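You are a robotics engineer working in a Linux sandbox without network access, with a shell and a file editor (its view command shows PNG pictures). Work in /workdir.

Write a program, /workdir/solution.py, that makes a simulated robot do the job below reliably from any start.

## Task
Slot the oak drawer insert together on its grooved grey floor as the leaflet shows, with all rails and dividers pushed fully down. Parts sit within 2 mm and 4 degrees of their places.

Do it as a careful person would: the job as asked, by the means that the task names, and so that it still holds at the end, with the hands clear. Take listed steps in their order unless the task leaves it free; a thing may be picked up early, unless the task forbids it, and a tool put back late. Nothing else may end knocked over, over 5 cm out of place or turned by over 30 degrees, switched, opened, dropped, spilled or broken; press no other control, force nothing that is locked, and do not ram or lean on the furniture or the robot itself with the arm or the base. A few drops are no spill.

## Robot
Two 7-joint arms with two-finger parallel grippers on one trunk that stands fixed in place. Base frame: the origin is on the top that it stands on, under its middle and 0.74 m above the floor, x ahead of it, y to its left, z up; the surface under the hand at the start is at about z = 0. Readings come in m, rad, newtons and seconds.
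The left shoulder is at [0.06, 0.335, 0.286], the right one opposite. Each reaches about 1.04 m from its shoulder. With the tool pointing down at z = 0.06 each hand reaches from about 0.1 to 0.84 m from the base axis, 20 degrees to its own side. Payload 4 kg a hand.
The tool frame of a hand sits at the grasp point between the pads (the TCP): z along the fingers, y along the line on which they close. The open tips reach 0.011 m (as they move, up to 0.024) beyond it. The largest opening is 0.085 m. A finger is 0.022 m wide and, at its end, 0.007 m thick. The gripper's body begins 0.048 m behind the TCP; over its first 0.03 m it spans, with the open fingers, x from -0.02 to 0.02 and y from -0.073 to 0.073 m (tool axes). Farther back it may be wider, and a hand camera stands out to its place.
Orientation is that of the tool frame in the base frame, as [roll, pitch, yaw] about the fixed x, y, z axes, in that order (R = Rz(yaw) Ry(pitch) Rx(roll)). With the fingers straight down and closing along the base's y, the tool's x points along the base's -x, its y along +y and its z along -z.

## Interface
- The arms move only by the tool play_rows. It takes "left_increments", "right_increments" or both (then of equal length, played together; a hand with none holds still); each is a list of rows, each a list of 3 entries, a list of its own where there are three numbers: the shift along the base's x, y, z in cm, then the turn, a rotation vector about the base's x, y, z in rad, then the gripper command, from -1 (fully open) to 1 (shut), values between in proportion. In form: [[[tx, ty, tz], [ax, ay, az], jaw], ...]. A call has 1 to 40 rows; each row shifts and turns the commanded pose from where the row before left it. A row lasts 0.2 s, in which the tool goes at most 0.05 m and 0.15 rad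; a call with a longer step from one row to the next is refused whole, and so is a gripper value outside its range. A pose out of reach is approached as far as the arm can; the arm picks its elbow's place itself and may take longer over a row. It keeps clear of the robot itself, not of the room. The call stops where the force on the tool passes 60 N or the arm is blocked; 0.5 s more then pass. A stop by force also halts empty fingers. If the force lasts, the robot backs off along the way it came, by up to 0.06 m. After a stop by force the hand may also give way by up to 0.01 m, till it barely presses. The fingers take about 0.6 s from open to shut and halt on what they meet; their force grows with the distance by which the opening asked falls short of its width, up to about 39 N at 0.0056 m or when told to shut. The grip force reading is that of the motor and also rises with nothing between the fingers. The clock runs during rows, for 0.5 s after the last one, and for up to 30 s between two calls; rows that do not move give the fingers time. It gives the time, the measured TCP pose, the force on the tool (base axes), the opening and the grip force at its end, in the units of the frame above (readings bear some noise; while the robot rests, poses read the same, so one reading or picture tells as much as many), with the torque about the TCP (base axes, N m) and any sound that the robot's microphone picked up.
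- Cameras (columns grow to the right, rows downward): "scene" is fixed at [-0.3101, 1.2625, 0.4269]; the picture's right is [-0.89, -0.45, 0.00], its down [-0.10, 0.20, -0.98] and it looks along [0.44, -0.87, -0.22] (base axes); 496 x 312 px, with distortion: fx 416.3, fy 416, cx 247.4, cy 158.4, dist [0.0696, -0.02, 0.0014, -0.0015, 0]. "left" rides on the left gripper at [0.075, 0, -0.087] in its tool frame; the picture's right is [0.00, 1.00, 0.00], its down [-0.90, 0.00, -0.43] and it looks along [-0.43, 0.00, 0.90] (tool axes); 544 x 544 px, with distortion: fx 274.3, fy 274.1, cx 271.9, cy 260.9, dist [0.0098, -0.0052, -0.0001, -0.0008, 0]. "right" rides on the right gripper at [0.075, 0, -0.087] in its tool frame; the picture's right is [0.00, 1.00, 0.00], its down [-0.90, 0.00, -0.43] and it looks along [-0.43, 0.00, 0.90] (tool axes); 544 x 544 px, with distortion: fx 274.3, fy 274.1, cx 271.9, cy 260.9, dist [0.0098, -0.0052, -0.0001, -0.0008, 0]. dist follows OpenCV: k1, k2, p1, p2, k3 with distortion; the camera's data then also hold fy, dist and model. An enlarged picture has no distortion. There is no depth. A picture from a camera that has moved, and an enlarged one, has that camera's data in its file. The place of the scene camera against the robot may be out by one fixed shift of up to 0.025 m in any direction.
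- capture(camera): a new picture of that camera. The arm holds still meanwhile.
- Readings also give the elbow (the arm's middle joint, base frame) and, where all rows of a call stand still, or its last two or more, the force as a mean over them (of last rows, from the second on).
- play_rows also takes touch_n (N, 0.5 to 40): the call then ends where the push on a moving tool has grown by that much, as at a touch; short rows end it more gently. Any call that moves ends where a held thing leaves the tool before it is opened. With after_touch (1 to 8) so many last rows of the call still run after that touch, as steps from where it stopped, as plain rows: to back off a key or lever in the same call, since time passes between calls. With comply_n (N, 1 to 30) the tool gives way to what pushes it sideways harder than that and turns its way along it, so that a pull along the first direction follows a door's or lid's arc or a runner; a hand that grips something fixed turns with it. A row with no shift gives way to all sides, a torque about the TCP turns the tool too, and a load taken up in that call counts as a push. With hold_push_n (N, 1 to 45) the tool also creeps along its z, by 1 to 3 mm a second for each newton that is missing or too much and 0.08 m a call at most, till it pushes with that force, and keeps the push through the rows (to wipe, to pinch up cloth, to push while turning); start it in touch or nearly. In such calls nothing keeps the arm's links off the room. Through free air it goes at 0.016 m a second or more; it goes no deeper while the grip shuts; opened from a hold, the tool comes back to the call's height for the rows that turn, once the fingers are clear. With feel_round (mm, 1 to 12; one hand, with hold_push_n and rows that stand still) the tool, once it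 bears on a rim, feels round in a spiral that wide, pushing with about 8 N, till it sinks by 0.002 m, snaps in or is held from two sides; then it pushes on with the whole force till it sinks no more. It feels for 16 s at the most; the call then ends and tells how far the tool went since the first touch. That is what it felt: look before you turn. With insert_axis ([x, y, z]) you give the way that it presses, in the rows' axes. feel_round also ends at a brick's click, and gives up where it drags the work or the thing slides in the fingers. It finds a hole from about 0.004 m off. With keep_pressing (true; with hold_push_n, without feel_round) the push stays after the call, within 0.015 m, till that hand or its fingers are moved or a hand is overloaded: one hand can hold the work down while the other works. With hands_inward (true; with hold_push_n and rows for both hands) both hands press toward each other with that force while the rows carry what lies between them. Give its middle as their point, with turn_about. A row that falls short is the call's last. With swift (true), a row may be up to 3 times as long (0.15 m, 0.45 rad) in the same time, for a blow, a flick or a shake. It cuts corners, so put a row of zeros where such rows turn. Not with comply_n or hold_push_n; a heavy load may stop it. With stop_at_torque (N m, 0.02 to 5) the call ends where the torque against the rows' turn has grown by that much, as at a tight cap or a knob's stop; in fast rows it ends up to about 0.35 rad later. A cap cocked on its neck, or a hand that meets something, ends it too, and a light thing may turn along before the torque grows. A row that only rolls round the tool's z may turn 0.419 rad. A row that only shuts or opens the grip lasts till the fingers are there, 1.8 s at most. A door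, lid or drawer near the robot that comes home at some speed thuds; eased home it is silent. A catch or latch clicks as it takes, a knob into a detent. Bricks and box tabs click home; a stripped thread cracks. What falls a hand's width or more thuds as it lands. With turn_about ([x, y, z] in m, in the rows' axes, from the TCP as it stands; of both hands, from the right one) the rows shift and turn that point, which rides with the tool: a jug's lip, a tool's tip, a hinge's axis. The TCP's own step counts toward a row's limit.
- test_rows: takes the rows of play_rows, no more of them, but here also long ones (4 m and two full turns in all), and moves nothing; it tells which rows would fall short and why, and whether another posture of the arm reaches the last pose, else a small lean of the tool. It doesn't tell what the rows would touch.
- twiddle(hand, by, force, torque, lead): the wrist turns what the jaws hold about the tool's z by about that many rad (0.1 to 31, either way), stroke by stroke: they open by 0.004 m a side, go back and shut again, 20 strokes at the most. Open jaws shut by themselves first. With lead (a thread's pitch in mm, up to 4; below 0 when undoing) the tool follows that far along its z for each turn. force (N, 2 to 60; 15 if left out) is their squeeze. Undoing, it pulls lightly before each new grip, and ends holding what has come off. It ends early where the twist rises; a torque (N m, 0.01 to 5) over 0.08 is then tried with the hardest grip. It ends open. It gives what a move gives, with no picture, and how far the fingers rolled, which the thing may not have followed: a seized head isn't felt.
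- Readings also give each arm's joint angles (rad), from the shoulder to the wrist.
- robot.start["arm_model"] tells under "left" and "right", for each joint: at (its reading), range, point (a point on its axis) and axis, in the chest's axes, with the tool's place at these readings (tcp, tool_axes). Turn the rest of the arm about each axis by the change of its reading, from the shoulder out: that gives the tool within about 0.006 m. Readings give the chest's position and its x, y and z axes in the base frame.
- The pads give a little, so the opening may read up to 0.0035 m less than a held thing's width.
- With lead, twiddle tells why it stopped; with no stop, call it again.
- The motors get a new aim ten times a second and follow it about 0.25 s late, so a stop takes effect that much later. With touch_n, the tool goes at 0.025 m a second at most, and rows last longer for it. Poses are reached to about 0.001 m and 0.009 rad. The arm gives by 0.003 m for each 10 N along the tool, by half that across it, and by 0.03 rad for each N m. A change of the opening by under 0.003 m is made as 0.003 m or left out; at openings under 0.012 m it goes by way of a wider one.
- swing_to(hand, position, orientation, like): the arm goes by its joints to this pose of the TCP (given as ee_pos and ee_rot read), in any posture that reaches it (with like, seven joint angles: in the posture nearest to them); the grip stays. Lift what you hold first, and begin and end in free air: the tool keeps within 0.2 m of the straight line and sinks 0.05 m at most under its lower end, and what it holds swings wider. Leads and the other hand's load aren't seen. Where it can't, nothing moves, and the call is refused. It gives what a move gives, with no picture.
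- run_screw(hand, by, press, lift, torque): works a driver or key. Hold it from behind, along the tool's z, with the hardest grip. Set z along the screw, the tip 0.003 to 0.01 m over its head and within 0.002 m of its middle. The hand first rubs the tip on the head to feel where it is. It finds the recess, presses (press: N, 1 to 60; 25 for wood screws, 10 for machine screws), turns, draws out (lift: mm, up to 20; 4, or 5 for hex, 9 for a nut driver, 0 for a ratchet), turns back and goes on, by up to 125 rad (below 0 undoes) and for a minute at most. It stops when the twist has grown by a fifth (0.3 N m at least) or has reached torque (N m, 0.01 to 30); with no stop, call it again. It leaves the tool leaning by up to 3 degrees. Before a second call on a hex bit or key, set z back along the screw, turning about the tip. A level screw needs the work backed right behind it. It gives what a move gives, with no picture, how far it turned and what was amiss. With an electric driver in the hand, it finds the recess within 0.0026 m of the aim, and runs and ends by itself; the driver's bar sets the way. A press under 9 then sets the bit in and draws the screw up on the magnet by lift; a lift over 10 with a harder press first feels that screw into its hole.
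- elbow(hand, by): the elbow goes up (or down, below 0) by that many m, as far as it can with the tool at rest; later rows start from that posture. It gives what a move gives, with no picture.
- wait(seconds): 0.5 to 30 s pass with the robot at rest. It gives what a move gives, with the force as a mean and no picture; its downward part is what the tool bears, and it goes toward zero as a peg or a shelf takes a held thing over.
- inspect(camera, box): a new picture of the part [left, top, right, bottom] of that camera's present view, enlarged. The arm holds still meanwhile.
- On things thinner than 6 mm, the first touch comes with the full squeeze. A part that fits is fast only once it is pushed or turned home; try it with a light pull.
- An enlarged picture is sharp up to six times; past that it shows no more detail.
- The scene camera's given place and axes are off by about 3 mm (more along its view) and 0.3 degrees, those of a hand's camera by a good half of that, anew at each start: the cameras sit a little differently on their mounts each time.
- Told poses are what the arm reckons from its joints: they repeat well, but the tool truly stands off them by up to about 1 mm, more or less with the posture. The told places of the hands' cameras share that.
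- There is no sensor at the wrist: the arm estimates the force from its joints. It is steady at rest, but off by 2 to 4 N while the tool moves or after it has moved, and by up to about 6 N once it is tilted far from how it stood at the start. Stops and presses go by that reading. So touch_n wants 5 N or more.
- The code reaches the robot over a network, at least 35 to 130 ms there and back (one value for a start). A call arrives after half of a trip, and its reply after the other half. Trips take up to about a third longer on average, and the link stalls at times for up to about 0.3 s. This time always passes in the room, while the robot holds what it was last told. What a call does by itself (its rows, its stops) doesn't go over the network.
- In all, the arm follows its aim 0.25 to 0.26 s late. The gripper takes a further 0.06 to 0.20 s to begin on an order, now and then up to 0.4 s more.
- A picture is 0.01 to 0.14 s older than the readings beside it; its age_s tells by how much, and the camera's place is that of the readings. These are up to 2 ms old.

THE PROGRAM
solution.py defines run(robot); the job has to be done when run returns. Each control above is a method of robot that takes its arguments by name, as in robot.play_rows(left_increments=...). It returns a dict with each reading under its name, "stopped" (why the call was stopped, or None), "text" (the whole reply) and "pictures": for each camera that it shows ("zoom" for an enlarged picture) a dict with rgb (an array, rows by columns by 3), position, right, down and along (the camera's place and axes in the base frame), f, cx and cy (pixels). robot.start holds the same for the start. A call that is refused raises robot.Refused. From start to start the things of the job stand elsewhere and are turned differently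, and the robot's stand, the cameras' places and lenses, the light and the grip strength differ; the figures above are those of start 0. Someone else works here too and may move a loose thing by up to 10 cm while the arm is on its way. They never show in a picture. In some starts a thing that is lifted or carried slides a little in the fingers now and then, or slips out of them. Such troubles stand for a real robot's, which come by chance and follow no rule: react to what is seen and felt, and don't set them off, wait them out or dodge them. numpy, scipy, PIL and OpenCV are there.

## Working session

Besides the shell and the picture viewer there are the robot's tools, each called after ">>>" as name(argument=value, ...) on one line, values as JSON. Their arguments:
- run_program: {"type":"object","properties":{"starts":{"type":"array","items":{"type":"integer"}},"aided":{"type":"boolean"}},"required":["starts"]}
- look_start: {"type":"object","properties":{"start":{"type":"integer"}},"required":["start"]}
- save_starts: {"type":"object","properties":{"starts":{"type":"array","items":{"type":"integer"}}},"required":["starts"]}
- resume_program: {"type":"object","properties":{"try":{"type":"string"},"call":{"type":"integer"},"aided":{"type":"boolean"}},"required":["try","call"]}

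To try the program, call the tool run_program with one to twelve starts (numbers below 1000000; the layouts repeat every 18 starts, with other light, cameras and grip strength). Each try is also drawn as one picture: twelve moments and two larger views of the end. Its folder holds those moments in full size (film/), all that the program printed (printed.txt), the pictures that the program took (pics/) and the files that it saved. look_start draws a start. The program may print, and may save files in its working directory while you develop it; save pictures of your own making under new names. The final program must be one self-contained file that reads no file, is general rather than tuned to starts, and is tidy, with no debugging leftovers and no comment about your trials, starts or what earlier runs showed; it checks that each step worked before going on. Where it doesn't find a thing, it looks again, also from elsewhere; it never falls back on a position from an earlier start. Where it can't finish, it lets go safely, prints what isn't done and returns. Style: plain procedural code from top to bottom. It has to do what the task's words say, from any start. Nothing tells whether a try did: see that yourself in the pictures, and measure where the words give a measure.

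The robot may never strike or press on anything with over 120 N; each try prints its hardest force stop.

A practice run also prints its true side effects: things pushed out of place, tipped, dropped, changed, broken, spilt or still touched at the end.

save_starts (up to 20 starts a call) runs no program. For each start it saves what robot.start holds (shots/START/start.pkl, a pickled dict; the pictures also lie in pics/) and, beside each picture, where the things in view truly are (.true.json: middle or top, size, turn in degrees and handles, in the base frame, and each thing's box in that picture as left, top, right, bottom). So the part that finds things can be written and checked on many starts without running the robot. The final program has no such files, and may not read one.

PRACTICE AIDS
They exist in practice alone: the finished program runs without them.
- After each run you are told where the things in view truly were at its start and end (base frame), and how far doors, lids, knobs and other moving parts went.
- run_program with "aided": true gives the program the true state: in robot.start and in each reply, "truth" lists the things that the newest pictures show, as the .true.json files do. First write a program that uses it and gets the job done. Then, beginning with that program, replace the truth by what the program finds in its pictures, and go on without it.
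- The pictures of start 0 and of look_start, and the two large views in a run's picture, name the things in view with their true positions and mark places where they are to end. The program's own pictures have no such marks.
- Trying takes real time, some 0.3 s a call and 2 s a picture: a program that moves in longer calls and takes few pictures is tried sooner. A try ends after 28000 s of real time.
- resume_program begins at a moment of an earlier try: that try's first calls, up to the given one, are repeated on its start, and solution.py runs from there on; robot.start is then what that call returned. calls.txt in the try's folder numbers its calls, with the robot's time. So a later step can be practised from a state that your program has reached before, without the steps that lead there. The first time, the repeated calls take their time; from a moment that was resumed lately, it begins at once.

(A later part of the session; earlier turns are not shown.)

```bash
cd /workdir; cat > summ.py <<'E'
import json,glob,pickle,sys
for s in range(18):
    T={}
    allt=[]
    for c in ['scene','left','right']:
        for t in json.load(open(f'shots/{s}/pics/000_{c}.true.json'))['things']:
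            k=(t['name'],tuple(t['centre']))
            if k not in T: T[k]=t
    d=pickle.load(open(f'shots/{s}/start.pkl','rb'))
    print('==',s,d['left_ee_pos'],d['right_ee_pos'],d['chest position'], d['pictures']['scene']['position'])
    for k,t in T.items():
        print('   ',t['name'],t['centre'],t.get('size'),t.get('yaw'),t.get('tilt'),t.get('foot_top_z'))
E
python3 summ.py
```

```text
== 0 [0.4258, 0.1746, 0.3319] [0.4396, -0.1366, 0.3192] [0.0, 0.0002, 0.2859] [-0.3101  1.2625  0.4269]
    grooved insert floor [0.344, 0.068, 0.006] [0.3, 0.224, 0.012] -91.0 0 [0.0, 0.012]
    cross rail [0.42, -0.19, 0.034] [0.212, 0.012, 0.049] 0.0 0 [0.009, 0.058]
    cross rail [0.42, -0.24, 0.034] [0.212, 0.012, 0.049] 0.0 0 [0.009, 0.058]
    cross rail [0.42, -0.29, 0.034] [0.212, 0.012, 0.049] 0.0 0 [0.009, 0.058]
    long rail [0.392, 0.478, 0.032] [0.296, 0.012, 0.045] -1.0 0 [0.009, 0.054]
    long rail [0.39, 0.428, 0.032] [0.296, 0.012, 0.045] -1.0 0 [0.009, 0.054]
    long rail [0.389, 0.378, 0.032] [0.296, 0.012, 0.045] -1.0 0 [0.009, 0.054]
    long rail [0.388, 0.328, 0.032] [0.296, 0.012, 0.045] -1.0 0 [0.009, 0.054]
    short dark divider [0.077, -0.086, 0.023] [0.072, 0.012, 0.045] -114.0 0 [0.0, 0.045]
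    short dark divider [0.114, -0.184, 0.023] [0.072, 0.012, 0.045] -179.0 0 [0.0, 0.045]
    short dark divider [0.22, -0.299, 0.032] [0.072, 0.012, 0.045] 140.0 0 [0.009, 0.054]
    short dark divider [0.241, -0.404, 0.006] [0.072, 0.012, 0.045] 133.0 90 [0.0, 0.012]
    drawer insert leaflet [0.575, 0.065, 0.133] [0.42, 0.193, 0.265] -90.0 0 [0.0, 0.265]
    small carcass door [0.729, -0.111, 0.191] None None None None
    cross rail board [0.375, -0.265, 0.009] [0.21, 0.32, 0.017] -90.0 0 [0.0, 0.017]
    front left foot stem [0.79, 0.04, 0.402] None None None None
== 1 [0.4219, 0.1829, 0.2532] [0.4239, -0.1788, 0.3401] [-0.0001, 0.0001, 0.2858] [-0.1447  1.2615  0.4341]
    grooved insert floor [0.293, 0.058, 0.006] [0.3, 0.224, 0.012] -152.0 0 [0.0, 0.012]
    cross rail [0.472, -0.216, 0.034] [0.212, 0.012, 0.049] 5.0 0 [0.009, 0.058]
    cross rail [0.477, -0.266, 0.034] [0.212, 0.012, 0.049] 5.0 0 [0.009, 0.058]
    cross rail [0.481, -0.316, 0.034] [0.212, 0.012, 0.049] 5.0 0 [0.009, 0.058]
    long rail [0.438, 0.522, 0.023] [0.296, 0.012, 0.045] 0.0 0 [0.0, 0.045]
    long rail [0.493, 0.449, 0.032] [0.296, 0.012, 0.045] -6.0 0 [0.009, 0.054]
    long rail [0.425, 0.37, 0.032] [0.296, 0.012, 0.045] 0.0 0 [0.009, 0.054]
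    long rail [0.425, 0.32, 0.032] [0.296, 0.012, 0.045] 0.0 0 [0.009, 0.054]
    short dark divider [0.11, -0.171, 0.023] [0.072, 0.012, 0.045] 24.0 0 [0.0, 0.045]
    short dark divider [0.309, -0.106, 0.023] [0.072, 0.012, 0.045] 177.0 0 [0.0, 0.045]
    short dark divider [0.458, -0.147, 0.023] [0.072, 0.012, 0.045] 173.0 0 [0.0, 0.045]
    short dark divider [0.481, -0.384, 0.032] [0.072, 0.012, 0.045] -65.0 0 [0.009, 0.054]
    drawer insert leaflet [0.637, 0.06, 0.133] [0.42, 0.193, 0.265] -90.0 0 [0.0, 0.265]
    long rail board [0.425, 0.395, 0.009] [0.21, 0.32, 0.017] -90.0 0 [0.0, 0.017]
    cross rail board [0.434, -0.295, 0.009] [0.21, 0.32, 0.017] -85.0 0 [0.0, 0.017]
    small carcass door [0.779, -0.111, 0.191] None None None None
== 2 [0.417, 0.1935, 0.336] [0.4349, -0.1485, 0.25] [-0.0001, -0.0002, 0.2859] [-0.0709 -0.3406  1.0075]
    grooved insert floor [0.328, 0.167, 0.006] [0.3, 0.224, 0.012] -10.0 0 [0.0, 0.012]
    cross rail [0.46, -0.144, 0.034] [0.212, 0.012, 0.049] -1.0 0 [0.009, 0.058]
    cross rail [0.459, -0.194, 0.034] [0.212, 0.012, 0.049] -1.0 0 [0.009, 0.058]
    cross rail [0.458, -0.244, 0.034] [0.212, 0.012, 0.049] -1.0 0 [0.009, 0.058]
    long rail [0.392, 0.603, 0.011] [0.296, 0.012, 0.045] 167.0 97 [0.0, 0.022]
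    long rail [0.366, 0.488, 0.032] [0.296, 0.012, 0.045] -5.0 0 [0.009, 0.054]
    long rail [0.365, 0.33, 0.023] [0.296, 0.012, 0.045] 180.0 0 [0.0, 0.045]
    long rail [0.357, 0.389, 0.032] [0.296, 0.012, 0.045] -5.0 0 [0.009, 0.054]
    short dark divider [0.23, -0.011, 0.023] [0.072, 0.012, 0.045] 150.0 0 [0.0, 0.045]
    short dark divider [0.298, -0.192, 0.032] [0.072, 0.012, 0.045] -1.0 0 [0.009, 0.054]
    short dark divider [0.502, -0.284, 0.032] [0.072, 0.012, 0.045] -18.0 0 [0.009, 0.054]
    short dark divider [0.446, -0.355, 0.006] [0.072, 0.012, 0.045] 37.0 90 [0.0, 0.012]
    cross rail board [0.414, -0.218, 0.009] [0.21, 0.32, 0.017] -91.0 0 [0.0, 0.017]
    drawer insert leaflet [0.625, 0.115, 0.133] [0.42, 0.193, 0.265] -90.0 0 [0.0, 0.265]
    small carcass door [0.779, -0.061, 0.191] None None None None
    long rail board [0.364, 0.463, 0.009] [0.21, 0.32, 0.017] -95.0 0 [0.0, 0.017]
== 3 [0.3792, 0.2596, 0.3465] [0.4397, -0.134, 0.3076] [-0.0, -0.0001, 0.2859] [-0.3245 -0.653   1.1347]
    grooved insert floor [0.385, 0.121, 0.006] [0.3, 0.224, 0.012] -90.0 0 [0.0, 0.012]
    cross rail [0.437, -0.171, 0.034] [0.212, 0.012, 0.049] 5.0 0 [0.009, 0.058]
    cross rail [0.441, -0.221, 0.034] [0.212, 0.012, 0.049] 5.0 0 [0.009, 0.058]
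    cross rail [0.445, -0.271, 0.034] [0.212, 0.012, 0.049] 5.0 0 [0.009, 0.058]
    long rail [0.425, 0.52, 0.032] [0.296, 0.012, 0.045] 0.0 0 [0.009, 0.054]
    long rail [0.425, 0.47, 0.032] [0.296, 0.012, 0.045] 0.0 0 [0.009, 0.054]
    long rail [0.425, 0.42, 0.032] [0.296, 0.012, 0.045] 0.0 0 [0.009, 0.054]
    long rail [0.348, 0.347, 0.032] [0.296, 0.012, 0.045] -5.0 0 [0.009, 0.054]
    short dark divider [0.199, 0.016, 0.023] [0.072, 0.012, 0.045] -58.0 0 [0.0, 0.045]
    short dark divider [0.209, -0.084, 0.023] [0.072, 0.012, 0.045] 44.0 0 [0.0, 0.045]
    short dark divider [0.245, -0.275, 0.032] [0.072, 0.012, 0.045] -169.0 0 [0.009, 0.054]
    short dark divider [0.454, -0.342, 0.032] [0.072, 0.012, 0.045] 82.0 0 [0.009, 0.054]
    cross rail board [0.399, -0.249, 0.009] [0.21, 0.32, 0.017] -85.0 0 [0.0, 0.017]
    small carcass door [0.779, -0.061, 0.191] None None None None
    drawer insert leaflet [0.631, 0.098, 0.133] [0.42, 0.193, 0.265] -91.0 0 [0.0, 0.265]
    long rail board [0.425, 0.445, 0.009] [0.21, 0.32, 0.017] -90.0 0 [0.0, 0.017]
== 4 [0.481, 0.2525, 0.2931] [0.4514, -0.0872, 0.325] [-0.0001, -0.0, 0.2858] [-0.1256 -1.1124  0.4998]
    grooved insert floor [0.351, 0.12, 0.006] [0.3, 0.224, 0.012] -92.0 0 [0.0, 0.012]
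    cross rail [0.465, -0.176, 0.034] [0.212, 0.012, 0.049] 1.0 0 [0.009, 0.058]
    cross rail [0.466, -0.226, 0.034] [0.212, 0.012, 0.049] 1.0 0 [0.009, 0.058]
    cross rail [0.467, -0.276, 0.034] [0.212, 0.012, 0.049] 1.0 0 [0.009, 0.058]
    long rail [0.449, 0.571, 0.023] [0.296, 0.012, 0.045] 4.0 0 [0.0, 0.045]
    long rail [0.473, 0.511, 0.032] [0.296, 0.012, 0.045] 164.0 0 [0.009, 0.054]
    long rail [0.425, 0.42, 0.032] [0.296, 0.012, 0.045] 0.0 0 [0.009, 0.054]
    long rail [0.425, 0.37, 0.032] [0.296, 0.012, 0.045] 0.0 0 [0.009, 0.054]
    short dark divider [0.28, -0.059, 0.023] [0.072, 0.012, 0.045] -5.0 0 [0.0, 0.045]
    short dark divider [0.378, -0.314, 0.032] [0.072, 0.012, 0.045] -162.0 0 [0.009, 0.054]
    short dark divider [0.234, -0.325, 0.006] [0.072, 0.012, 0.045] 72.0 90 [0.0, 0.012]
    drawer insert leaflet [0.628, 0.088, 0.133] [0.42, 0.193, 0.265] -92.0 0 [0.0, 0.265]
    long rail board [0.425, 0.445, 0.009] [0.21, 0.32, 0.017] -90.0 0 [0.0, 0.017]
    small carcass door [0.779, -0.061, 0.191] None None None None
    cross rail board [0.421, -0.252, 0.009] [0.21, 0.32, 0.017] -89.0 0 [0.0, 0.017]
    front left foot stem [0.84, 0.09, 0.402] None None None None
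== 5 [0.4964, 0.2213, 0.3026] [0.4386, -0.1379, 0.2549] [-0.0001, 0.0, 0.2859] [-0.2029  0.6925  1.2361]
    grooved insert floor [0.284, 0.11, 0.006] [0.3, 0.224, 0.012] 98.0 0 [0.0, 0.012]
    cross rail [0.42, -0.19, 0.034] [0.212, 0.012, 0.049] 0.0 0 [0.009, 0.058]
    cross rail [0.42, -0.24, 0.034] [0.212, 0.012, 0.049] 0.0 0 [0.009, 0.058]
    cross rail [0.42, -0.29, 0.034] [0.212, 0.012, 0.049] 0.0 0 [0.009, 0.058]
    long rail [0.321, 0.478, 0.032] [0.296, 0.012, 0.045] 3.0 0 [0.009, 0.054]
    long rail [0.324, 0.428, 0.032] [0.296, 0.012, 0.045] 3.0 0 [0.009, 0.054]
    long rail [0.326, 0.378, 0.032] [0.296, 0.012, 0.045] 3.0 0 [0.009, 0.054]
    long rail [0.328, 0.328, 0.032] [0.296, 0.012, 0.045] 3.0 0 [0.009, 0.054]
    short dark divider [0.178, -0.246, 0.006] [0.072, 0.012, 0.045] 134.0 90 [0.0, 0.012]
    short dark divider [0.135, -0.135, 0.023] [0.072, 0.012, 0.045] -147.0 0 [0.0, 0.045]
    short dark divider [0.498, -0.346, 0.032] [0.072, 0.012, 0.045] 139.0 0 [0.009, 0.054]
    short dark divider [0.372, -0.357, 0.032] [0.072, 0.012, 0.045] 15.0 0 [0.009, 0.054]
    drawer insert leaflet [0.575, 0.065, 0.133] [0.42, 0.193, 0.265] -90.0 0 [0.0, 0.265]
    cross rail board [0.375, -0.265, 0.009] [0.21, 0.32, 0.017] -90.0 0 [0.0, 0.017]
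    small carcass door [0.729, -0.111, 0.191] None None None None
    front left foot [0.79, 0.04, 0.422] None None None None
== 6 [0.4965, 0.2205, 0.2394] [0.4355, -0.1487, 0.2926] [0.0001, -0.0, 0.2859] [-0.4545 -0.787   1.4132]
    grooved insert floor [0.288, 0.094, 0.006] [0.3, 0.224, 0.012] 140.0 0 [0.0, 0.012]
    cross rail [0.505, -0.146, 0.034] [0.212, 0.012, 0.049] -1.0 0 [0.009, 0.058]
    cross rail [0.504, -0.196, 0.034] [0.212, 0.012, 0.049] -1.0 0 [0.009, 0.058]
    cross rail [0.504, -0.246, 0.034] [0.212, 0.012, 0.049] -1.0 0 [0.009, 0.058]
    long rail [0.402, 0.527, 0.032] [0.296, 0.012, 0.045] 2.0 0 [0.009, 0.054]
    long rail [0.404, 0.477, 0.032] [0.296, 0.012, 0.045] 2.0 0 [0.009, 0.054]
    long rail [0.405, 0.427, 0.032] [0.296, 0.012, 0.045] 2.0 0 [0.009, 0.054]
    long rail [0.407, 0.378, 0.032] [0.296, 0.012, 0.045] 2.0 0 [0.009, 0.054]
    short dark divider [0.21, -0.126, 0.023] [0.072, 0.012, 0.045] 164.0 0 [0.0, 0.045]
    short dark divider [0.271, -0.202, 0.023] [0.072, 0.012, 0.045] 82.0 0 [0.0, 0.045]
    short dark divider [0.511, -0.303, 0.032] [0.072, 0.012, 0.045] 81.0 0 [0.009, 0.054]
    short dark divider [0.418, -0.323, 0.032] [0.072, 0.012, 0.045] -71.0 0 [0.009, 0.054]
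    drawer insert leaflet [0.625, 0.115, 0.133] [0.42, 0.193, 0.265] -90.0 0 [0.0, 0.265]
    cross rail board [0.459, -0.22, 0.009] [0.21, 0.32, 0.017] -91.0 0 [0.0, 0.017]
    long rail board [0.405, 0.452, 0.009] [0.21, 0.32, 0.017] -88.0 0 [0.0, 0.017]
    small carcass door [0.779, -0.061, 0.191] None None None None
== 7 [0.4948, 0.2245, 0.2465] [0.4411, -0.1282, 0.2824] [0.0001, -0.0, 0.2858] [-0.5524  0.9699  1.5005]
    grooved insert floor [0.325, 0.063, 0.006] [0.3, 0.224, 0.012] -93.0 0 [0.0, 0.012]
    cross rail [0.464, -0.229, 0.034] [0.212, 0.012, 0.049] -6.0 0 [0.009, 0.058]
    cross rail [0.459, -0.278, 0.034] [0.212, 0.012, 0.049] -6.0 0 [0.009, 0.058]
    cross rail [0.454, -0.328, 0.034] [0.212, 0.012, 0.049] -6.0 0 [0.009, 0.058]
    long rail [0.296, 0.542, 0.015] [0.296, 0.012, 0.045] 161.0 90 [0.0, 0.029]
    long rail [0.348, 0.429, 0.032] [0.296, 0.012, 0.045] 2.0 0 [0.009, 0.054]
    long rail [0.349, 0.379, 0.032] [0.296, 0.012, 0.045] 2.0 0 [0.009, 0.054]
    long rail [0.351, 0.329, 0.032] [0.296, 0.012, 0.045] 2.0 0 [0.009, 0.054]
    short dark divider [0.25, -0.209, 0.029] [0.072, 0.012, 0.045] 166.0 23 [-0.005, 0.064]
    short dark divider [0.115, -0.048, 0.023] [0.072, 0.012, 0.045] -153.0 0 [0.0, 0.045]
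    short dark divider [0.248, -0.374, 0.032] [0.072, 0.012, 0.045] -108.0 0 [0.009, 0.054]
    short dark divider [0.427, -0.387, 0.032] [0.072, 0.012, 0.045] -106.0 0 [0.009, 0.054]
    drawer insert leaflet [0.575, 0.065, 0.133] [0.42, 0.193, 0.265] -90.0 0 [0.0, 0.265]
    small carcass door [0.729, -0.111, 0.191] None None None None
    cross rail board [0.411, -0.299, 0.009] [0.21, 0.32, 0.017] -96.0 0 [0.0, 0.017]
    long rail board [0.348, 0.404, 0.009] [0.21, 0.32, 0.017] -88.0 0 [0.0, 0.017]
== 8 [0.5377, 0.0777, 0.3133] [0.4633, -0.2846, 0.2669] [0.0001, 0.0001, 0.2857] [-0.0329 -0.3835  0.9859]
    grooved insert floor [0.385, 0.015, 0.006] [0.3, 0.224, 0.012] -89.0 0 [0.0, 0.012]
    cross rail [0.518, -0.279, 0.034] [0.212, 0.012, 0.049] -10.0 0 [0.009, 0.058]
    cross rail [0.51, -0.328, 0.034] [0.212, 0.012, 0.049] -10.0 0 [0.009, 0.058]
    cross rail [0.501, -0.378, 0.034] [0.212, 0.012, 0.049] -10.0 0 [0.009, 0.058]
    long rail [0.323, 0.496, 0.012] [0.296, 0.012, 0.045] -156.0 94 [0.0, 0.024]
    long rail [0.409, 0.377, 0.032] [0.296, 0.012, 0.045] 1.0 0 [0.009, 0.054]
    long rail [0.41, 0.327, 0.032] [0.296, 0.012, 0.045] 1.0 0 [0.009, 0.054]
    long rail [0.3, 0.219, 0.023] [0.296, 0.012, 0.045] 169.0 0 [0.0, 0.045]
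    short dark divider [0.282, -0.165, 0.023] [0.072, 0.012, 0.045] 160.0 0 [0.0, 0.045]
    short dark divider [0.317, -0.3, 0.032] [0.072, 0.012, 0.045] 45.0 0 [0.009, 0.054]
    short dark divider [0.574, -0.419, 0.032] [0.072, 0.012, 0.045] 174.0 0 [0.009, 0.054]
    short dark divider [0.483, -0.442, 0.032] [0.072, 0.012, 0.045] 76.0 0 [0.009, 0.054]
    drawer insert leaflet [0.625, 0.015, 0.133] [0.42, 0.193, 0.265] -90.0 0 [0.0, 0.265]
    cross rail board [0.461, -0.345, 0.009] [0.21, 0.32, 0.017] -100.0 0 [0.0, 0.017]
    small carcass door [0.779, -0.161, 0.191] None None None None
    front right foot stem [0.84, -0.31, 0.402] None None None None
== 9 [0.4097, 0.2091, 0.3426] [0.4239, -0.1779, 0.3084] [0.0, -0.0001, 0.2858] [-0.1877  0.5421  0.839 ]
    grooved insert floor [0.275, 0.067, 0.006] [0.3, 0.224, 0.012] 13.0 0 [0.0, 0.012]
    cross rail [0.47, -0.19, 0.034] [0.212, 0.012, 0.049] 0.0 0 [0.009, 0.058]
    cross rail [0.47, -0.24, 0.034] [0.212, 0.012, 0.049] 0.0 0 [0.009, 0.058]
    cross rail [0.47, -0.29, 0.034] [0.212, 0.012, 0.049] 0.0 0 [0.009, 0.058]
    long rail [0.405, 0.478, 0.032] [0.296, 0.012, 0.045] 2.0 0 [0.009, 0.054]
    long rail [0.407, 0.429, 0.032] [0.296, 0.012, 0.045] 2.0 0 [0.009, 0.054]
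    long rail [0.409, 0.379, 0.032] [0.296, 0.012, 0.045] 2.0 0 [0.009, 0.054]
    long rail [0.411, 0.329, 0.032] [0.296, 0.012, 0.045] 2.0 0 [0.009, 0.054]
    short dark divider [0.116, -0.145, 0.023] [0.072, 0.012, 0.045] -131.0 0 [0.0, 0.045]
    short dark divider [0.268, -0.115, 0.023] [0.072, 0.012, 0.045] 163.0 0 [0.0, 0.045]
    short dark divider [0.349, -0.391, 0.023] [0.072, 0.012, 0.045] -162.0 0 [0.0, 0.045]
    short dark divider [0.245, -0.348, 0.027] [0.072, 0.012, 0.045] 27.0 14 [-0.003, 0.057]
    cross rail board [0.425, -0.265, 0.009] [0.21, 0.32, 0.017] -90.0 0 [0.0, 0.017]
    drawer insert leaflet [0.625, 0.065, 0.133] [0.42, 0.193, 0.265] -90.0 0 [0.0, 0.265]
    small carcass door [0.779, -0.111, 0.191] None None None None
    long rail board [0.408, 0.404, 0.009] [0.21, 0.32, 0.017] -88.0 0 [0.0, 0.017]
== 10 [0.4394, 0.1369, 0.3133] [0.4256, -0.1737, 0.3073] [-0.0002, -0.0001, 0.2857] [-0.4897 -0.9169  0.8255]
    grooved insert floor [0.274, 0.025, 0.006] [0.3, 0.224, 0.012] -35.0 0 [0.0, 0.012]
    cross rail [0.47, -0.24, 0.034] [0.212, 0.012, 0.049] 0.0 0 [0.009, 0.058]
    cross rail [0.47, -0.29, 0.034] [0.212, 0.012, 0.049] 0.0 0 [0.009, 0.058]
    cross rail [0.47, -0.34, 0.034] [0.212, 0.012, 0.049] 0.0 0 [0.009, 0.058]
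    long rail [0.425, 0.42, 0.032] [0.296, 0.012, 0.045] 0.0 0 [0.009, 0.054]
    long rail [0.425, 0.37, 0.032] [0.296, 0.012, 0.045] 0.0 0 [0.009, 0.054]
    long rail [0.425, 0.32, 0.032] [0.296, 0.012, 0.045] 0.0 0 [0.009, 0.054]
    long rail [0.474, 0.345, 0.032] [0.296, 0.012, 0.045] -180.0 0 [0.009, 0.054]
    short dark divider [0.291, -0.194, 0.023] [0.072, 0.012, 0.045] 176.0 0 [0.0, 0.045]
    short dark divider [0.171, -0.139, 0.023] [0.072, 0.012, 0.045] 122.0 0 [0.0, 0.045]
    short dark divider [0.384, -0.444, 0.027] [0.072, 0.012, 0.045] 110.0 12 [-0.003, 0.057]
    short dark divider [0.527, -0.377, 0.032] [0.072, 0.012, 0.045] -179.0 0 [0.009, 0.054]
    drawer insert leaflet [0.625, 0.015, 0.133] [0.42, 0.193, 0.265] -90.0 0 [0.0, 0.265]
    cross rail board [0.425, -0.315, 0.009] [0.21, 0.32, 0.017] -90.0 0 [0.0, 0.017]
    small carcass door [0.779, -0.161, 0.191] None None None None
    long rail board [0.425, 0.345, 0.009] [0.21, 0.32, 0.017] -90.0 0 [0.0, 0.017]
== 11 [0.4132, 0.2038, 0.3147] [0.4332, -0.1542, 0.2673] [-0.0001, 0.0001, 0.2859] [-0.3761  1.2757  1.4251]
    grooved insert floor [0.335, 0.065, 0.006] [0.3, 0.224, 0.012] -89.0 0 [0.0, 0.012]
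    cross rail [0.407, -0.215, 0.034] [0.212, 0.012, 0.049] 6.0 0 [0.009, 0.058]
    cross rail [0.413, -0.265, 0.034] [0.212, 0.012, 0.049] 6.0 0 [0.009, 0.058]
    cross rail [0.418, -0.315, 0.034] [0.212, 0.012, 0.049] 6.0 0 [0.009, 0.058]
    long rail [0.464, 0.55, 0.012] [0.296, 0.012, 0.045] -17.0 95 [0.0, 0.024]
    long rail [0.393, 0.428, 0.032] [0.296, 0.012, 0.045] 2.0 0 [0.009, 0.054]
    long rail [0.394, 0.378, 0.032] [0.296, 0.012, 0.045] 2.0 0 [0.009, 0.054]
    long rail [0.316, 0.299, 0.032] [0.296, 0.012, 0.045] 168.0 0 [0.009, 0.054]
    short dark divider [0.269, -0.118, 0.023] [0.072, 0.012, 0.045] 152.0 0 [0.0, 0.045]
    short dark divider [0.143, -0.038, 0.023] [0.072, 0.012, 0.045] -100.0 0 [0.0, 0.045]
    short dark divider [0.372, -0.379, 0.032] [0.072, 0.012, 0.045] 83.0 0 [0.009, 0.054]
    short dark divider [0.221, -0.375, 0.032] [0.072, 0.012, 0.045] 35.0 0 [0.009, 0.054]
    cross rail board [0.37, -0.294, 0.009] [0.21, 0.32, 0.017] -84.0 0 [0.0, 0.017]
    small carcass door [0.729, -0.111, 0.191] None None None None
    drawer insert leaflet [0.575, 0.065, 0.133] [0.42, 0.193, 0.265] -90.0 0 [0.0, 0.265]
    long rail board [0.393, 0.403, 0.009] [0.21, 0.32, 0.017] -88.0 0 [0.0, 0.017]
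== 12 [0.4176, 0.1932, 0.3255] [0.4273, -0.1702, 0.3172] [0.0001, 0.0, 0.2858] [-0.2602 -0.5537  0.8767]
    grooved insert floor [0.301, 0.047, 0.006] [0.3, 0.224, 0.012] -133.0 0 [0.0, 0.012]
    cross rail [0.453, -0.235, 0.034] [0.212, 0.012, 0.049] 6.0 0 [0.009, 0.058]
    cross rail [0.459, -0.285, 0.034] [0.212, 0.012, 0.049] 6.0 0 [0.009, 0.058]
    cross rail [0.464, -0.335, 0.034] [0.212, 0.012, 0.049] 6.0 0 [0.009, 0.058]
    long rail [0.425, 0.47, 0.032] [0.296, 0.012, 0.045] 0.0 0 [0.009, 0.054]
    long rail [0.425, 0.42, 0.032] [0.296, 0.012, 0.045] 0.0 0 [0.009, 0.054]
    long rail [0.425, 0.37, 0.032] [0.296, 0.012, 0.045] 0.0 0 [0.009, 0.054]
    long rail [0.425, 0.32, 0.032] [0.296, 0.012, 0.045] 0.0 0 [0.009, 0.054]
    short dark divider [0.183, -0.137, 0.023] [0.072, 0.012, 0.045] -18.0 0 [0.0, 0.045]
    short dark divider [0.11, -0.216, 0.023] [0.072, 0.012, 0.045] -63.0 0 [0.0, 0.045]
    short dark divider [0.237, -0.397, 0.006] [0.072, 0.012, 0.045] -69.0 90 [0.0, 0.012]
    short dark divider [0.463, -0.152, 0.023] [0.072, 0.012, 0.045] 7.0 0 [0.0, 0.045]
    cross rail board [0.416, -0.314, 0.009] [0.21, 0.32, 0.017] -84.0 0 [0.0, 0.017]
    drawer insert leaflet [0.626, 0.052, 0.133] [0.42, 0.193, 0.265] -92.0 0 [0.0, 0.265]
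    small carcass door [0.779, -0.111, 0.191] None None None None
    long rail board [0.425, 0.395, 0.009] [0.21, 0.32, 0.017] -90.0 0 [0.0, 0.017]
== 13 [0.4992, 0.2146, 0.2396] [0.4375, -0.142, 0.2527] [0.0002, -0.0, 0.2856] [-0.4611  1.3197  1.2435]
    grooved insert floor [0.293, 0.068, 0.006] [0.3, 0.224, 0.012] -96.0 0 [0.0, 0.012]
    cross rail [0.445, -0.203, 0.034] [0.212, 0.012, 0.049] 1.0 0 [0.009, 0.058]
    cross rail [0.446, -0.253, 0.034] [0.212, 0.012, 0.049] 1.0 0 [0.009, 0.058]
    cross rail [0.447, -0.303, 0.034] [0.212, 0.012, 0.049] 1.0 0 [0.009, 0.058]
    long rail [0.434, 0.497, 0.032] [0.296, 0.012, 0.045] -176.0 0 [0.009, 0.054]
    long rail [0.375, 0.42, 0.032] [0.296, 0.012, 0.045] 0.0 0 [0.009, 0.054]
    long rail [0.375, 0.37, 0.032] [0.296, 0.012, 0.045] 0.0 0 [0.009, 0.054]
    long rail [0.375, 0.32, 0.032] [0.296, 0.012, 0.045] 0.0 0 [0.009, 0.054]
    short dark divider [0.27, -0.155, 0.027] [0.072, 0.012, 0.045] -102.0 13 [-0.003, 0.057]
    short dark divider [0.084, -0.132, 0.023] [0.072, 0.012, 0.045] -148.0 0 [0.0, 0.045]
    short dark divider [0.331, -0.42, 0.006] [0.072, 0.012, 0.045] -149.0 90 [0.0, 0.012]
    short dark divider [0.424, -0.377, 0.032] [0.072, 0.012, 0.045] -143.0 0 [0.009, 0.054]
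    drawer insert leaflet [0.558, 0.061, 0.133] [0.42, 0.193, 0.265] -92.0 0 [0.0, 0.265]
    cross rail board [0.402, -0.279, 0.009] [0.21, 0.32, 0.017] -89.0 0 [0.0, 0.017]
    small carcass door [0.729, -0.111, 0.191] None None None None
    long rail board [0.375, 0.395, 0.009] [0.21, 0.32, 0.017] -90.0 0 [0.0, 0.017]
== 14 [0.5121, 0.3166, 0.2439] [0.4335, -0.1535, 0.3292] [0.0001, 0.0001, 0.2857] [-0.2933  0.6818  1.3013]
    grooved insert floor [0.258, 0.092, 0.006] [0.3, 0.224, 0.012] 26.0 0 [0.0, 0.012]
    cross rail [0.42, -0.19, 0.034] [0.212, 0.012, 0.049] 0.0 0 [0.009, 0.058]
    cross rail [0.42, -0.24, 0.034] [0.212, 0.012, 0.049] 0.0 0 [0.009, 0.058]
    cross rail [0.42, -0.29, 0.034] [0.212, 0.012, 0.049] 0.0 0 [0.009, 0.058]
    long rail [0.441, 0.545, 0.006] [0.296, 0.012, 0.045] 4.0 90 [0.0, 0.012]
    long rail [0.375, 0.42, 0.032] [0.296, 0.012, 0.045] 0.0 0 [0.009, 0.054]
    long rail [0.375, 0.37, 0.032] [0.296, 0.012, 0.045] 0.0 0 [0.009, 0.054]
    long rail [0.375, 0.32, 0.032] [0.296, 0.012, 0.045] 0.0 0 [0.009, 0.054]
    short dark divider [0.145, -0.146, 0.023] [0.072, 0.012, 0.045] -80.0 0 [0.0, 0.045]
    short dark divider [0.209, -0.122, 0.023] [0.072, 0.012, 0.045] -87.0 0 [0.0, 0.045]
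    short dark divider [0.181, -0.298, 0.006] [0.072, 0.012, 0.045] -58.0 90 [0.0, 0.012]
    short dark divider [0.332, -0.394, 0.027] [0.072, 0.012, 0.045] -94.0 12 [-0.003, 0.056]
    long rail board [0.375, 0.395, 0.009] [0.21, 0.32, 0.017] -90.0 0 [0.0, 0.017]
    drawer insert leaflet [0.575, 0.065, 0.133] [0.42, 0.193, 0.265] -90.0 0 [0.0, 0.265]
    small carcass door [0.729, -0.111, 0.191] None None None None
    cross rail board [0.375, -0.265, 0.009] [0.21, 0.32, 0.017] -90.0 0 [0.0, 0.017]
== 15 [0.5324, 0.5141, 0.2429] [0.4568, -0.0548, 0.2595] [-0.0001, 0.0, 0.286] [-0.3026 -0.702   1.5705]
    grooved insert floor [0.304, 0.163, 0.006] [0.3, 0.224, 0.012] -87.0 0 [0.0, 0.012]
    cross rail [0.42, -0.14, 0.034] [0.212, 0.012, 0.049] 0.0 0 [0.009, 0.058]
    cross rail [0.42, -0.19, 0.034] [0.212, 0.012, 0.049] 0.0 0 [0.009, 0.058]
    cross rail [0.42, -0.24, 0.034] [0.212, 0.012, 0.049] 0.0 0 [0.009, 0.058]
    long rail [0.368, 0.531, 0.032] [0.296, 0.012, 0.045] 4.0 0 [0.009, 0.054]
    long rail [0.371, 0.481, 0.032] [0.296, 0.012, 0.045] 4.0 0 [0.009, 0.054]
    long rail [0.311, 0.589, 0.006] [0.296, 0.012, 0.045] 2.0 90 [0.0, 0.012]
    long rail [0.378, 0.381, 0.032] [0.296, 0.012, 0.045] 4.0 0 [0.009, 0.054]
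    short dark divider [0.191, -0.033, 0.023] [0.072, 0.012, 0.045] 18.0 0 [0.0, 0.045]
    short dark divider [0.263, -0.117, 0.032] [0.072, 0.012, 0.045] 164.0 0 [0.009, 0.054]
    short dark divider [0.368, -0.343, 0.023] [0.072, 0.012, 0.045] 178.0 0 [0.0, 0.045]
    short dark divider [0.184, -0.204, 0.006] [0.072, 0.012, 0.045] -115.0 90 [0.0, 0.012]
    drawer insert leaflet [0.575, 0.115, 0.133] [0.42, 0.193, 0.265] -90.0 0 [0.0, 0.265]
    small carcass door [0.729, -0.061, 0.191] None None None None
    long rail board [0.373, 0.456, 0.009] [0.21, 0.32, 0.017] -86.0 0 [0.0, 0.017]
    cross rail board [0.375, -0.215, 0.009] [0.21, 0.32, 0.017] -90.0 0 [0.0, 0.017]
== 16 [0.5201, 0.2854, 0.2628] [0.5353, -0.0957, 0.255] [-0.0002, 0.0, 0.2859] [-0.3525  0.7714  1.2335]
    grooved insert floor [0.327, 0.111, 0.006] [0.3, 0.224, 0.012] -96.0 0 [0.0, 0.012]
    cross rail [0.447, -0.219, 0.034] [0.212, 0.012, 0.049] 11.0 0 [0.009, 0.058]
    cross rail [0.456, -0.268, 0.034] [0.212, 0.012, 0.049] 11.0 0 [0.009, 0.058]
    cross rail [0.466, -0.317, 0.034] [0.212, 0.012, 0.049] 11.0 0 [0.009, 0.058]
    long rail [0.437, 0.553, 0.011] [0.296, 0.012, 0.045] -166.0 95 [0.0, 0.022]
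    long rail [0.386, 0.428, 0.032] [0.296, 0.012, 0.045] 1.0 0 [0.009, 0.054]
    long rail [0.387, 0.378, 0.032] [0.296, 0.012, 0.045] 1.0 0 [0.009, 0.054]
    long rail [0.388, 0.328, 0.032] [0.296, 0.012, 0.045] 1.0 0 [0.009, 0.054]
    short dark divider [0.136, -0.21, 0.023] [0.072, 0.012, 0.045] 6.0 0 [0.0, 0.045]
    short dark divider [0.209, -0.054, 0.023] [0.072, 0.012, 0.045] -62.0 0 [0.0, 0.045]
    short dark divider [0.527, -0.385, 0.032] [0.072, 0.012, 0.045] -72.0 0 [0.009, 0.054]
    short dark divider [0.385, -0.387, 0.032] [0.072, 0.012, 0.045] 36.0 0 [0.009, 0.054]
    small carcass door [0.729, -0.111, 0.191] None None None None
    drawer insert leaflet [0.576, 0.063, 0.133] [0.42, 0.193, 0.265] -88.0 0 [0.0, 0.265]
    long rail board [0.387, 0.403, 0.009] [0.21, 0.32, 0.017] -89.0 0 [0.0, 0.017]
    front left foot stem [0.79, 0.04, 0.402] None None None None
== 17 [0.3723, 0.2685, 0.3293] [0.4436, -0.1209, 0.3077] [-0.0001, 0.0, 0.2857] [-0.1521  0.6303  0.9177]
    grooved insert floor [0.253, 0.118, 0.006] [0.3, 0.224, 0.012] -167.0 0 [0.0, 0.012]
    cross rail [0.424, -0.202, 0.034] [0.212, 0.012, 0.049] 2.0 0 [0.009, 0.058]
    cross rail [0.426, -0.252, 0.034] [0.212, 0.012, 0.049] 2.0 0 [0.009, 0.058]
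    cross rail [0.428, -0.302, 0.034] [0.212, 0.012, 0.049] 2.0 0 [0.009, 0.058]
    long rail [0.408, 0.52, 0.03] [0.296, 0.012, 0.045] -150.0 4 [0.0, 0.059]
    long rail [0.375, 0.42, 0.032] [0.296, 0.012, 0.045] 0.0 0 [0.009, 0.054]
    long rail [0.45, 0.391, 0.032] [0.296, 0.012, 0.045] 0.0 0 [0.009, 0.054]
    long rail [0.375, 0.32, 0.032] [0.296, 0.012, 0.045] 0.0 0 [0.009, 0.054]
    short dark divider [0.225, -0.234, 0.032] [0.072, 0.012, 0.045] -153.0 0 [0.009, 0.054]
    short dark divider [0.203, -0.089, 0.023] [0.072, 0.012, 0.045] 24.0 0 [0.0, 0.045]
    short dark divider [0.482, -0.378, 0.032] [0.072, 0.012, 0.045] 172.0 0 [0.009, 0.054]
    short dark divider [0.296, -0.364, 0.032] [0.072, 0.012, 0.045] -118.0 0 [0.009, 0.054]
    small carcass door [0.729, -0.111, 0.191] None None None None
    drawer insert leaflet [0.575, 0.065, 0.133] [0.42, 0.193, 0.265] -90.0 0 [0.0, 0.265]
    cross rail board [0.382, -0.278, 0.009] [0.21, 0.32, 0.017] -88.0 0 [0.0, 0.017]
    long rail board [0.375, 0.395, 0.009] [0.21, 0.32, 0.017] -90.0 0 [0.0, 0.017]
```

```bash
cd /workdir; python3 -c "
from PIL import Image
import pickle
for g in range(3):
    W=Image.new('RGB',(544*4,544*3))
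    for i in range(6):
        s=g*6+i
        d=pickle.load(open(f'shots/{s}/start.pkl','rb'))
        for j,c in enumerate(['left','right']):
            W.paste(Image.fromarray(d['pictures'][c]['rgb']).rotate(180),((i%2)*1088+j*544,(i//2)*544))
    W.save(f'/tmp/m{g}.png')
"
```

```text
(no output)
```

View /tmp/m0.png

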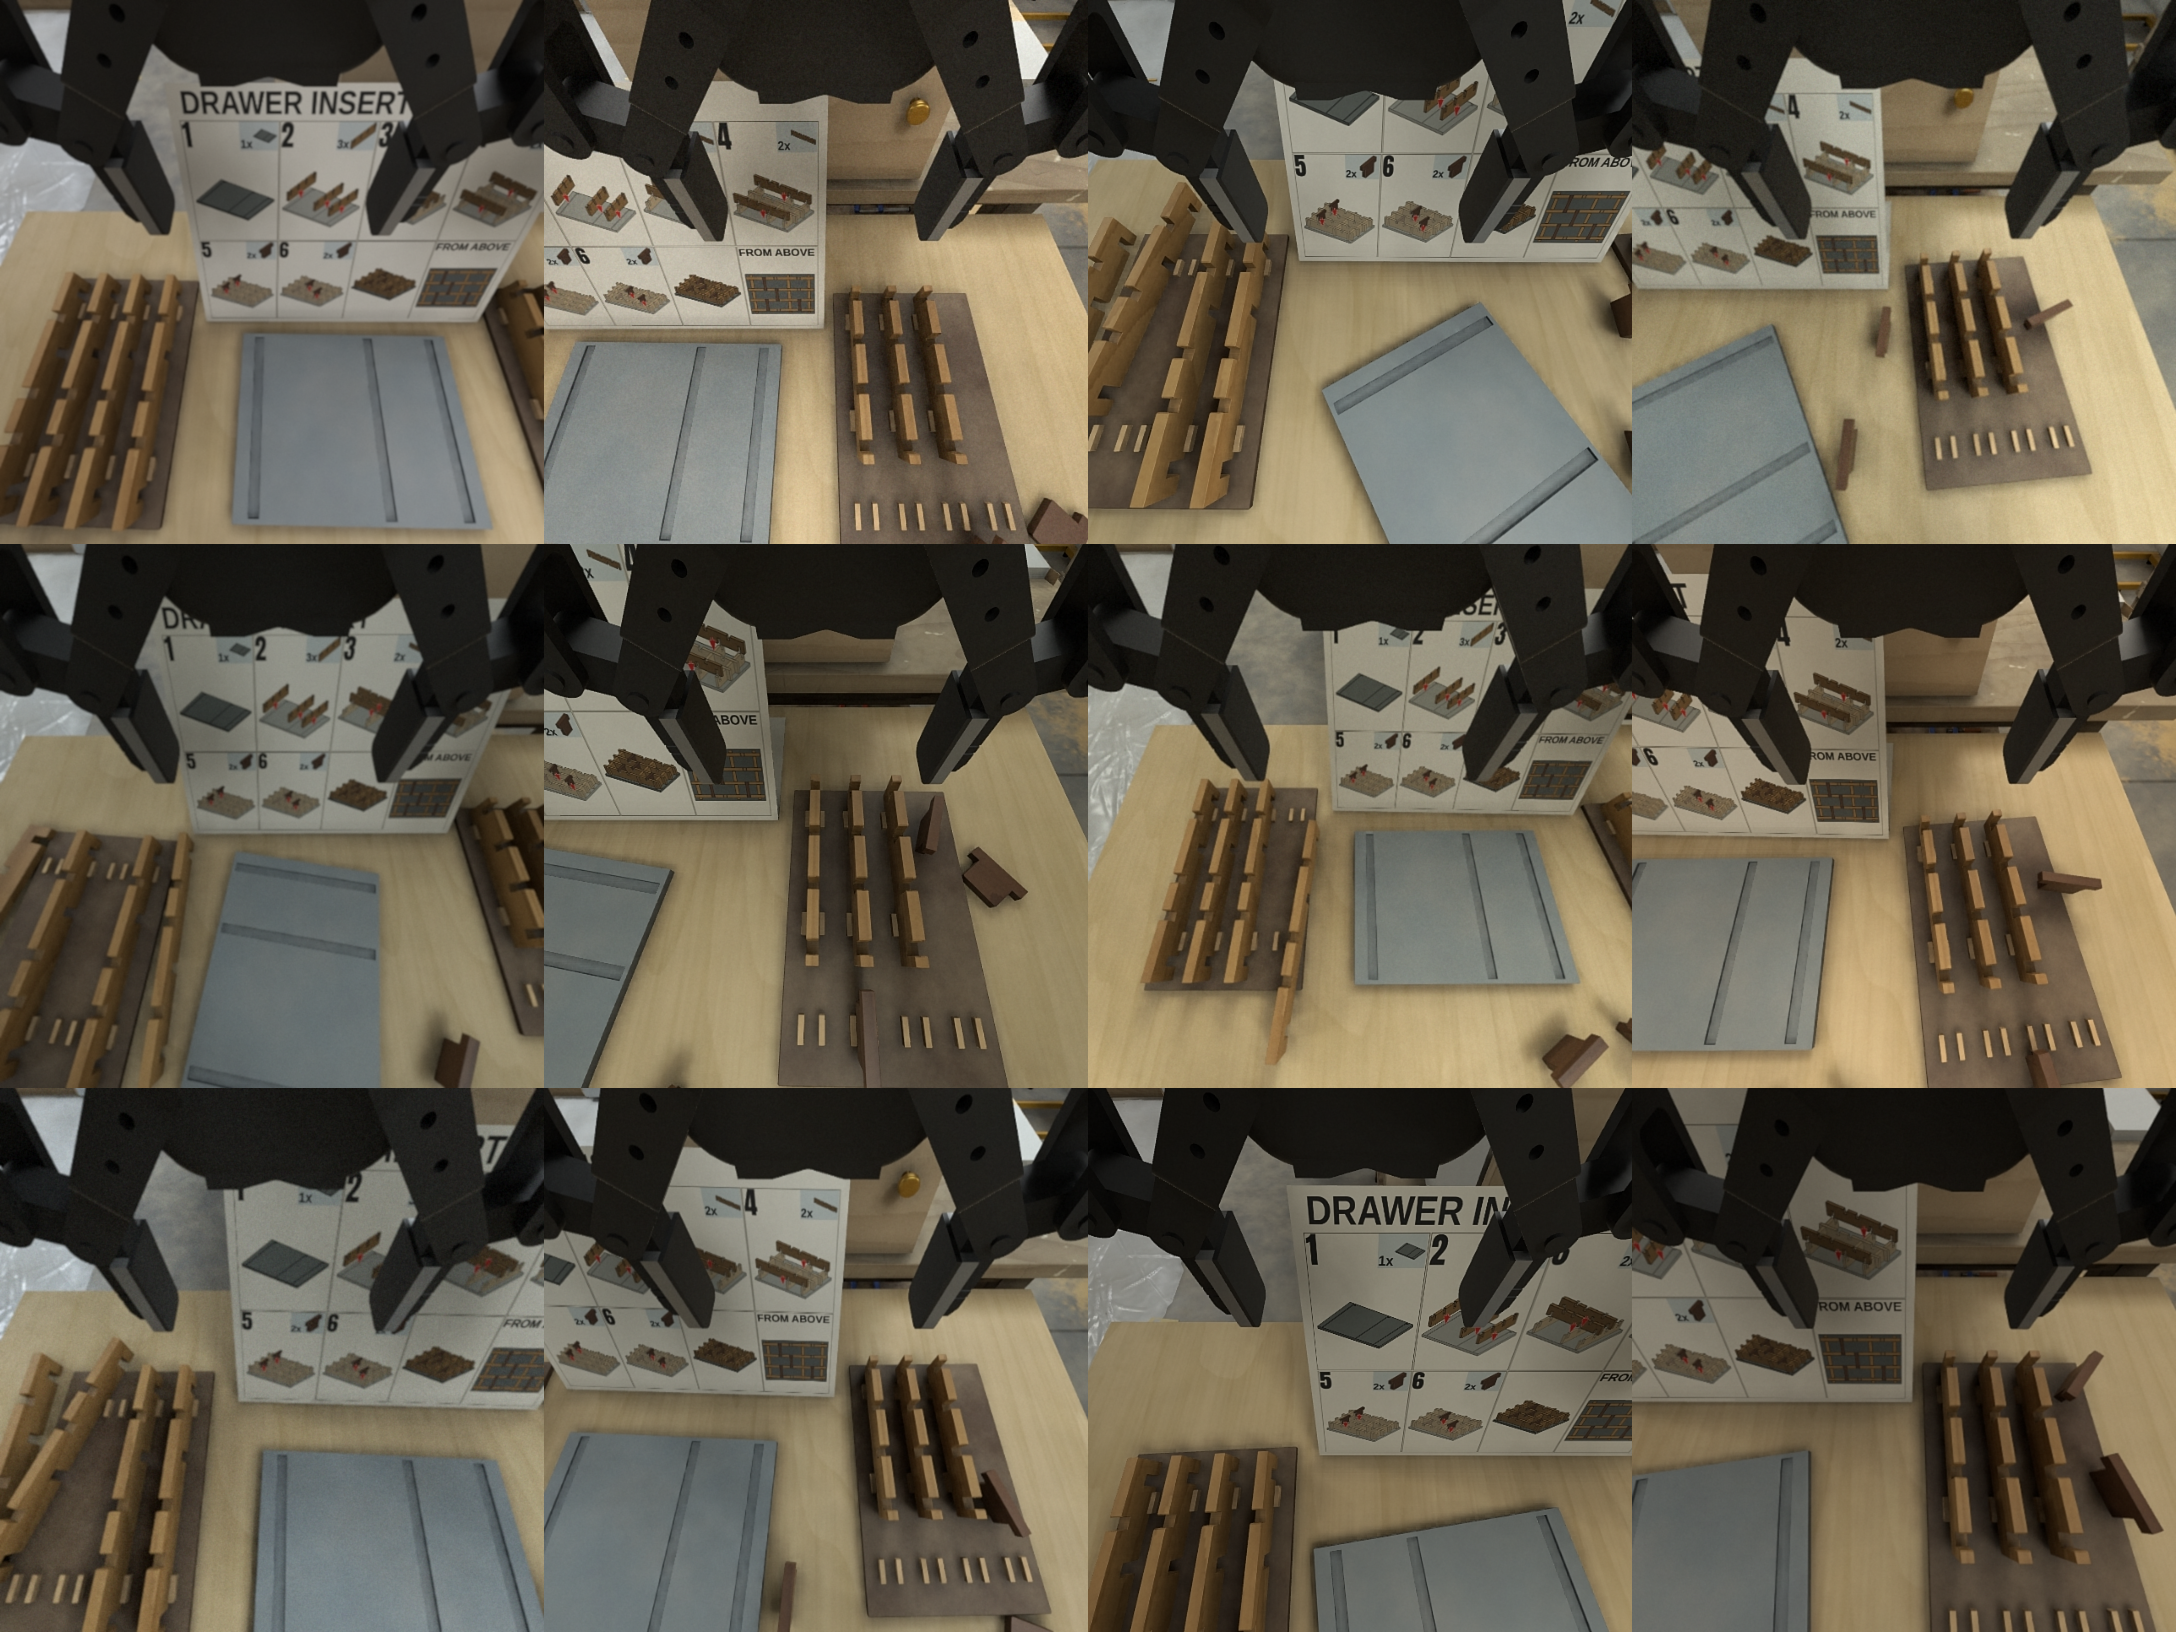

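```bash
cd /workdir; mkdir -p dev; cat > dev/mini.py <<'E'
import numpy as np, pickle, time
from scipy.spatial.transform import Rotation as Rot
from PIL import Image
S={}
def upd(r):
    S.update({k:v for k,v in r.items() if k not in('pictures','text')}); return r
def pose(h):
    return np.array(S[h+'_ee_pos']), Rot.from_euler('xyz',S[h+'_ee_rot']).as_matrix()
def down(yaw=0,pitch=0):
    # tool down, camera on -x side for yaw 0
    return Rot.from_euler('z',yaw).as_matrix()@Rot.from_euler('y',-pitch).as_matrix()@np.diag([-1.,1,-1])
def rows(h,p,R,jaw,step=0.04):
    p0,R0=pose(h)
    rv=Rot.from_matrix(R@R0.T).as_rotvec(); d=np.array(p)-p0
    n=int(max(1,np.ceil(np.linalg.norm(d)/step),np.ceil(np.linalg.norm(rv)/0.14)))
    return [[(d*100/n).tolist(),(rv/n).tolist(),jaw] for i in range(n)]
def move(robot,h,p,R,jaw=-1,**k):
    r=upd(robot.play_rows(**{h+'_increments':rows(h,p,R,jaw)},**k))
    return r
E
cat > dev/ex1.py <<'E'
def run(robot):
    upd(robot.start)
    print([ (t['name'],t['centre']) for t in robot.start['truth']])
    print(robot.start['truth'][0])
    # leaflet
    r=move(robot,'right',[0.35,-0.3,0.3],down(0))
    print(r['text'], r.keys(), r['pictures'].keys())
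    r=move(robot,'left',[0.40,0.065,0.25],down(0,0.9))
    print(r['text'])
    r=robot.capture(camera='left')
    print(r['text'])
    for i in range(3):
        for j in range(2):
            r=robot.inspect(camera='left',box=[60+i*140,30+j*140,60+i*140+150,30+j*140+150])
    print(r['text'],{k:(v if k!='rgb' else v.shape) for k,v in r['pictures']['zoom'].items()})
E
cat dev/mini.py dev/ex1.py > solution.py
```

```text
(no output)
```

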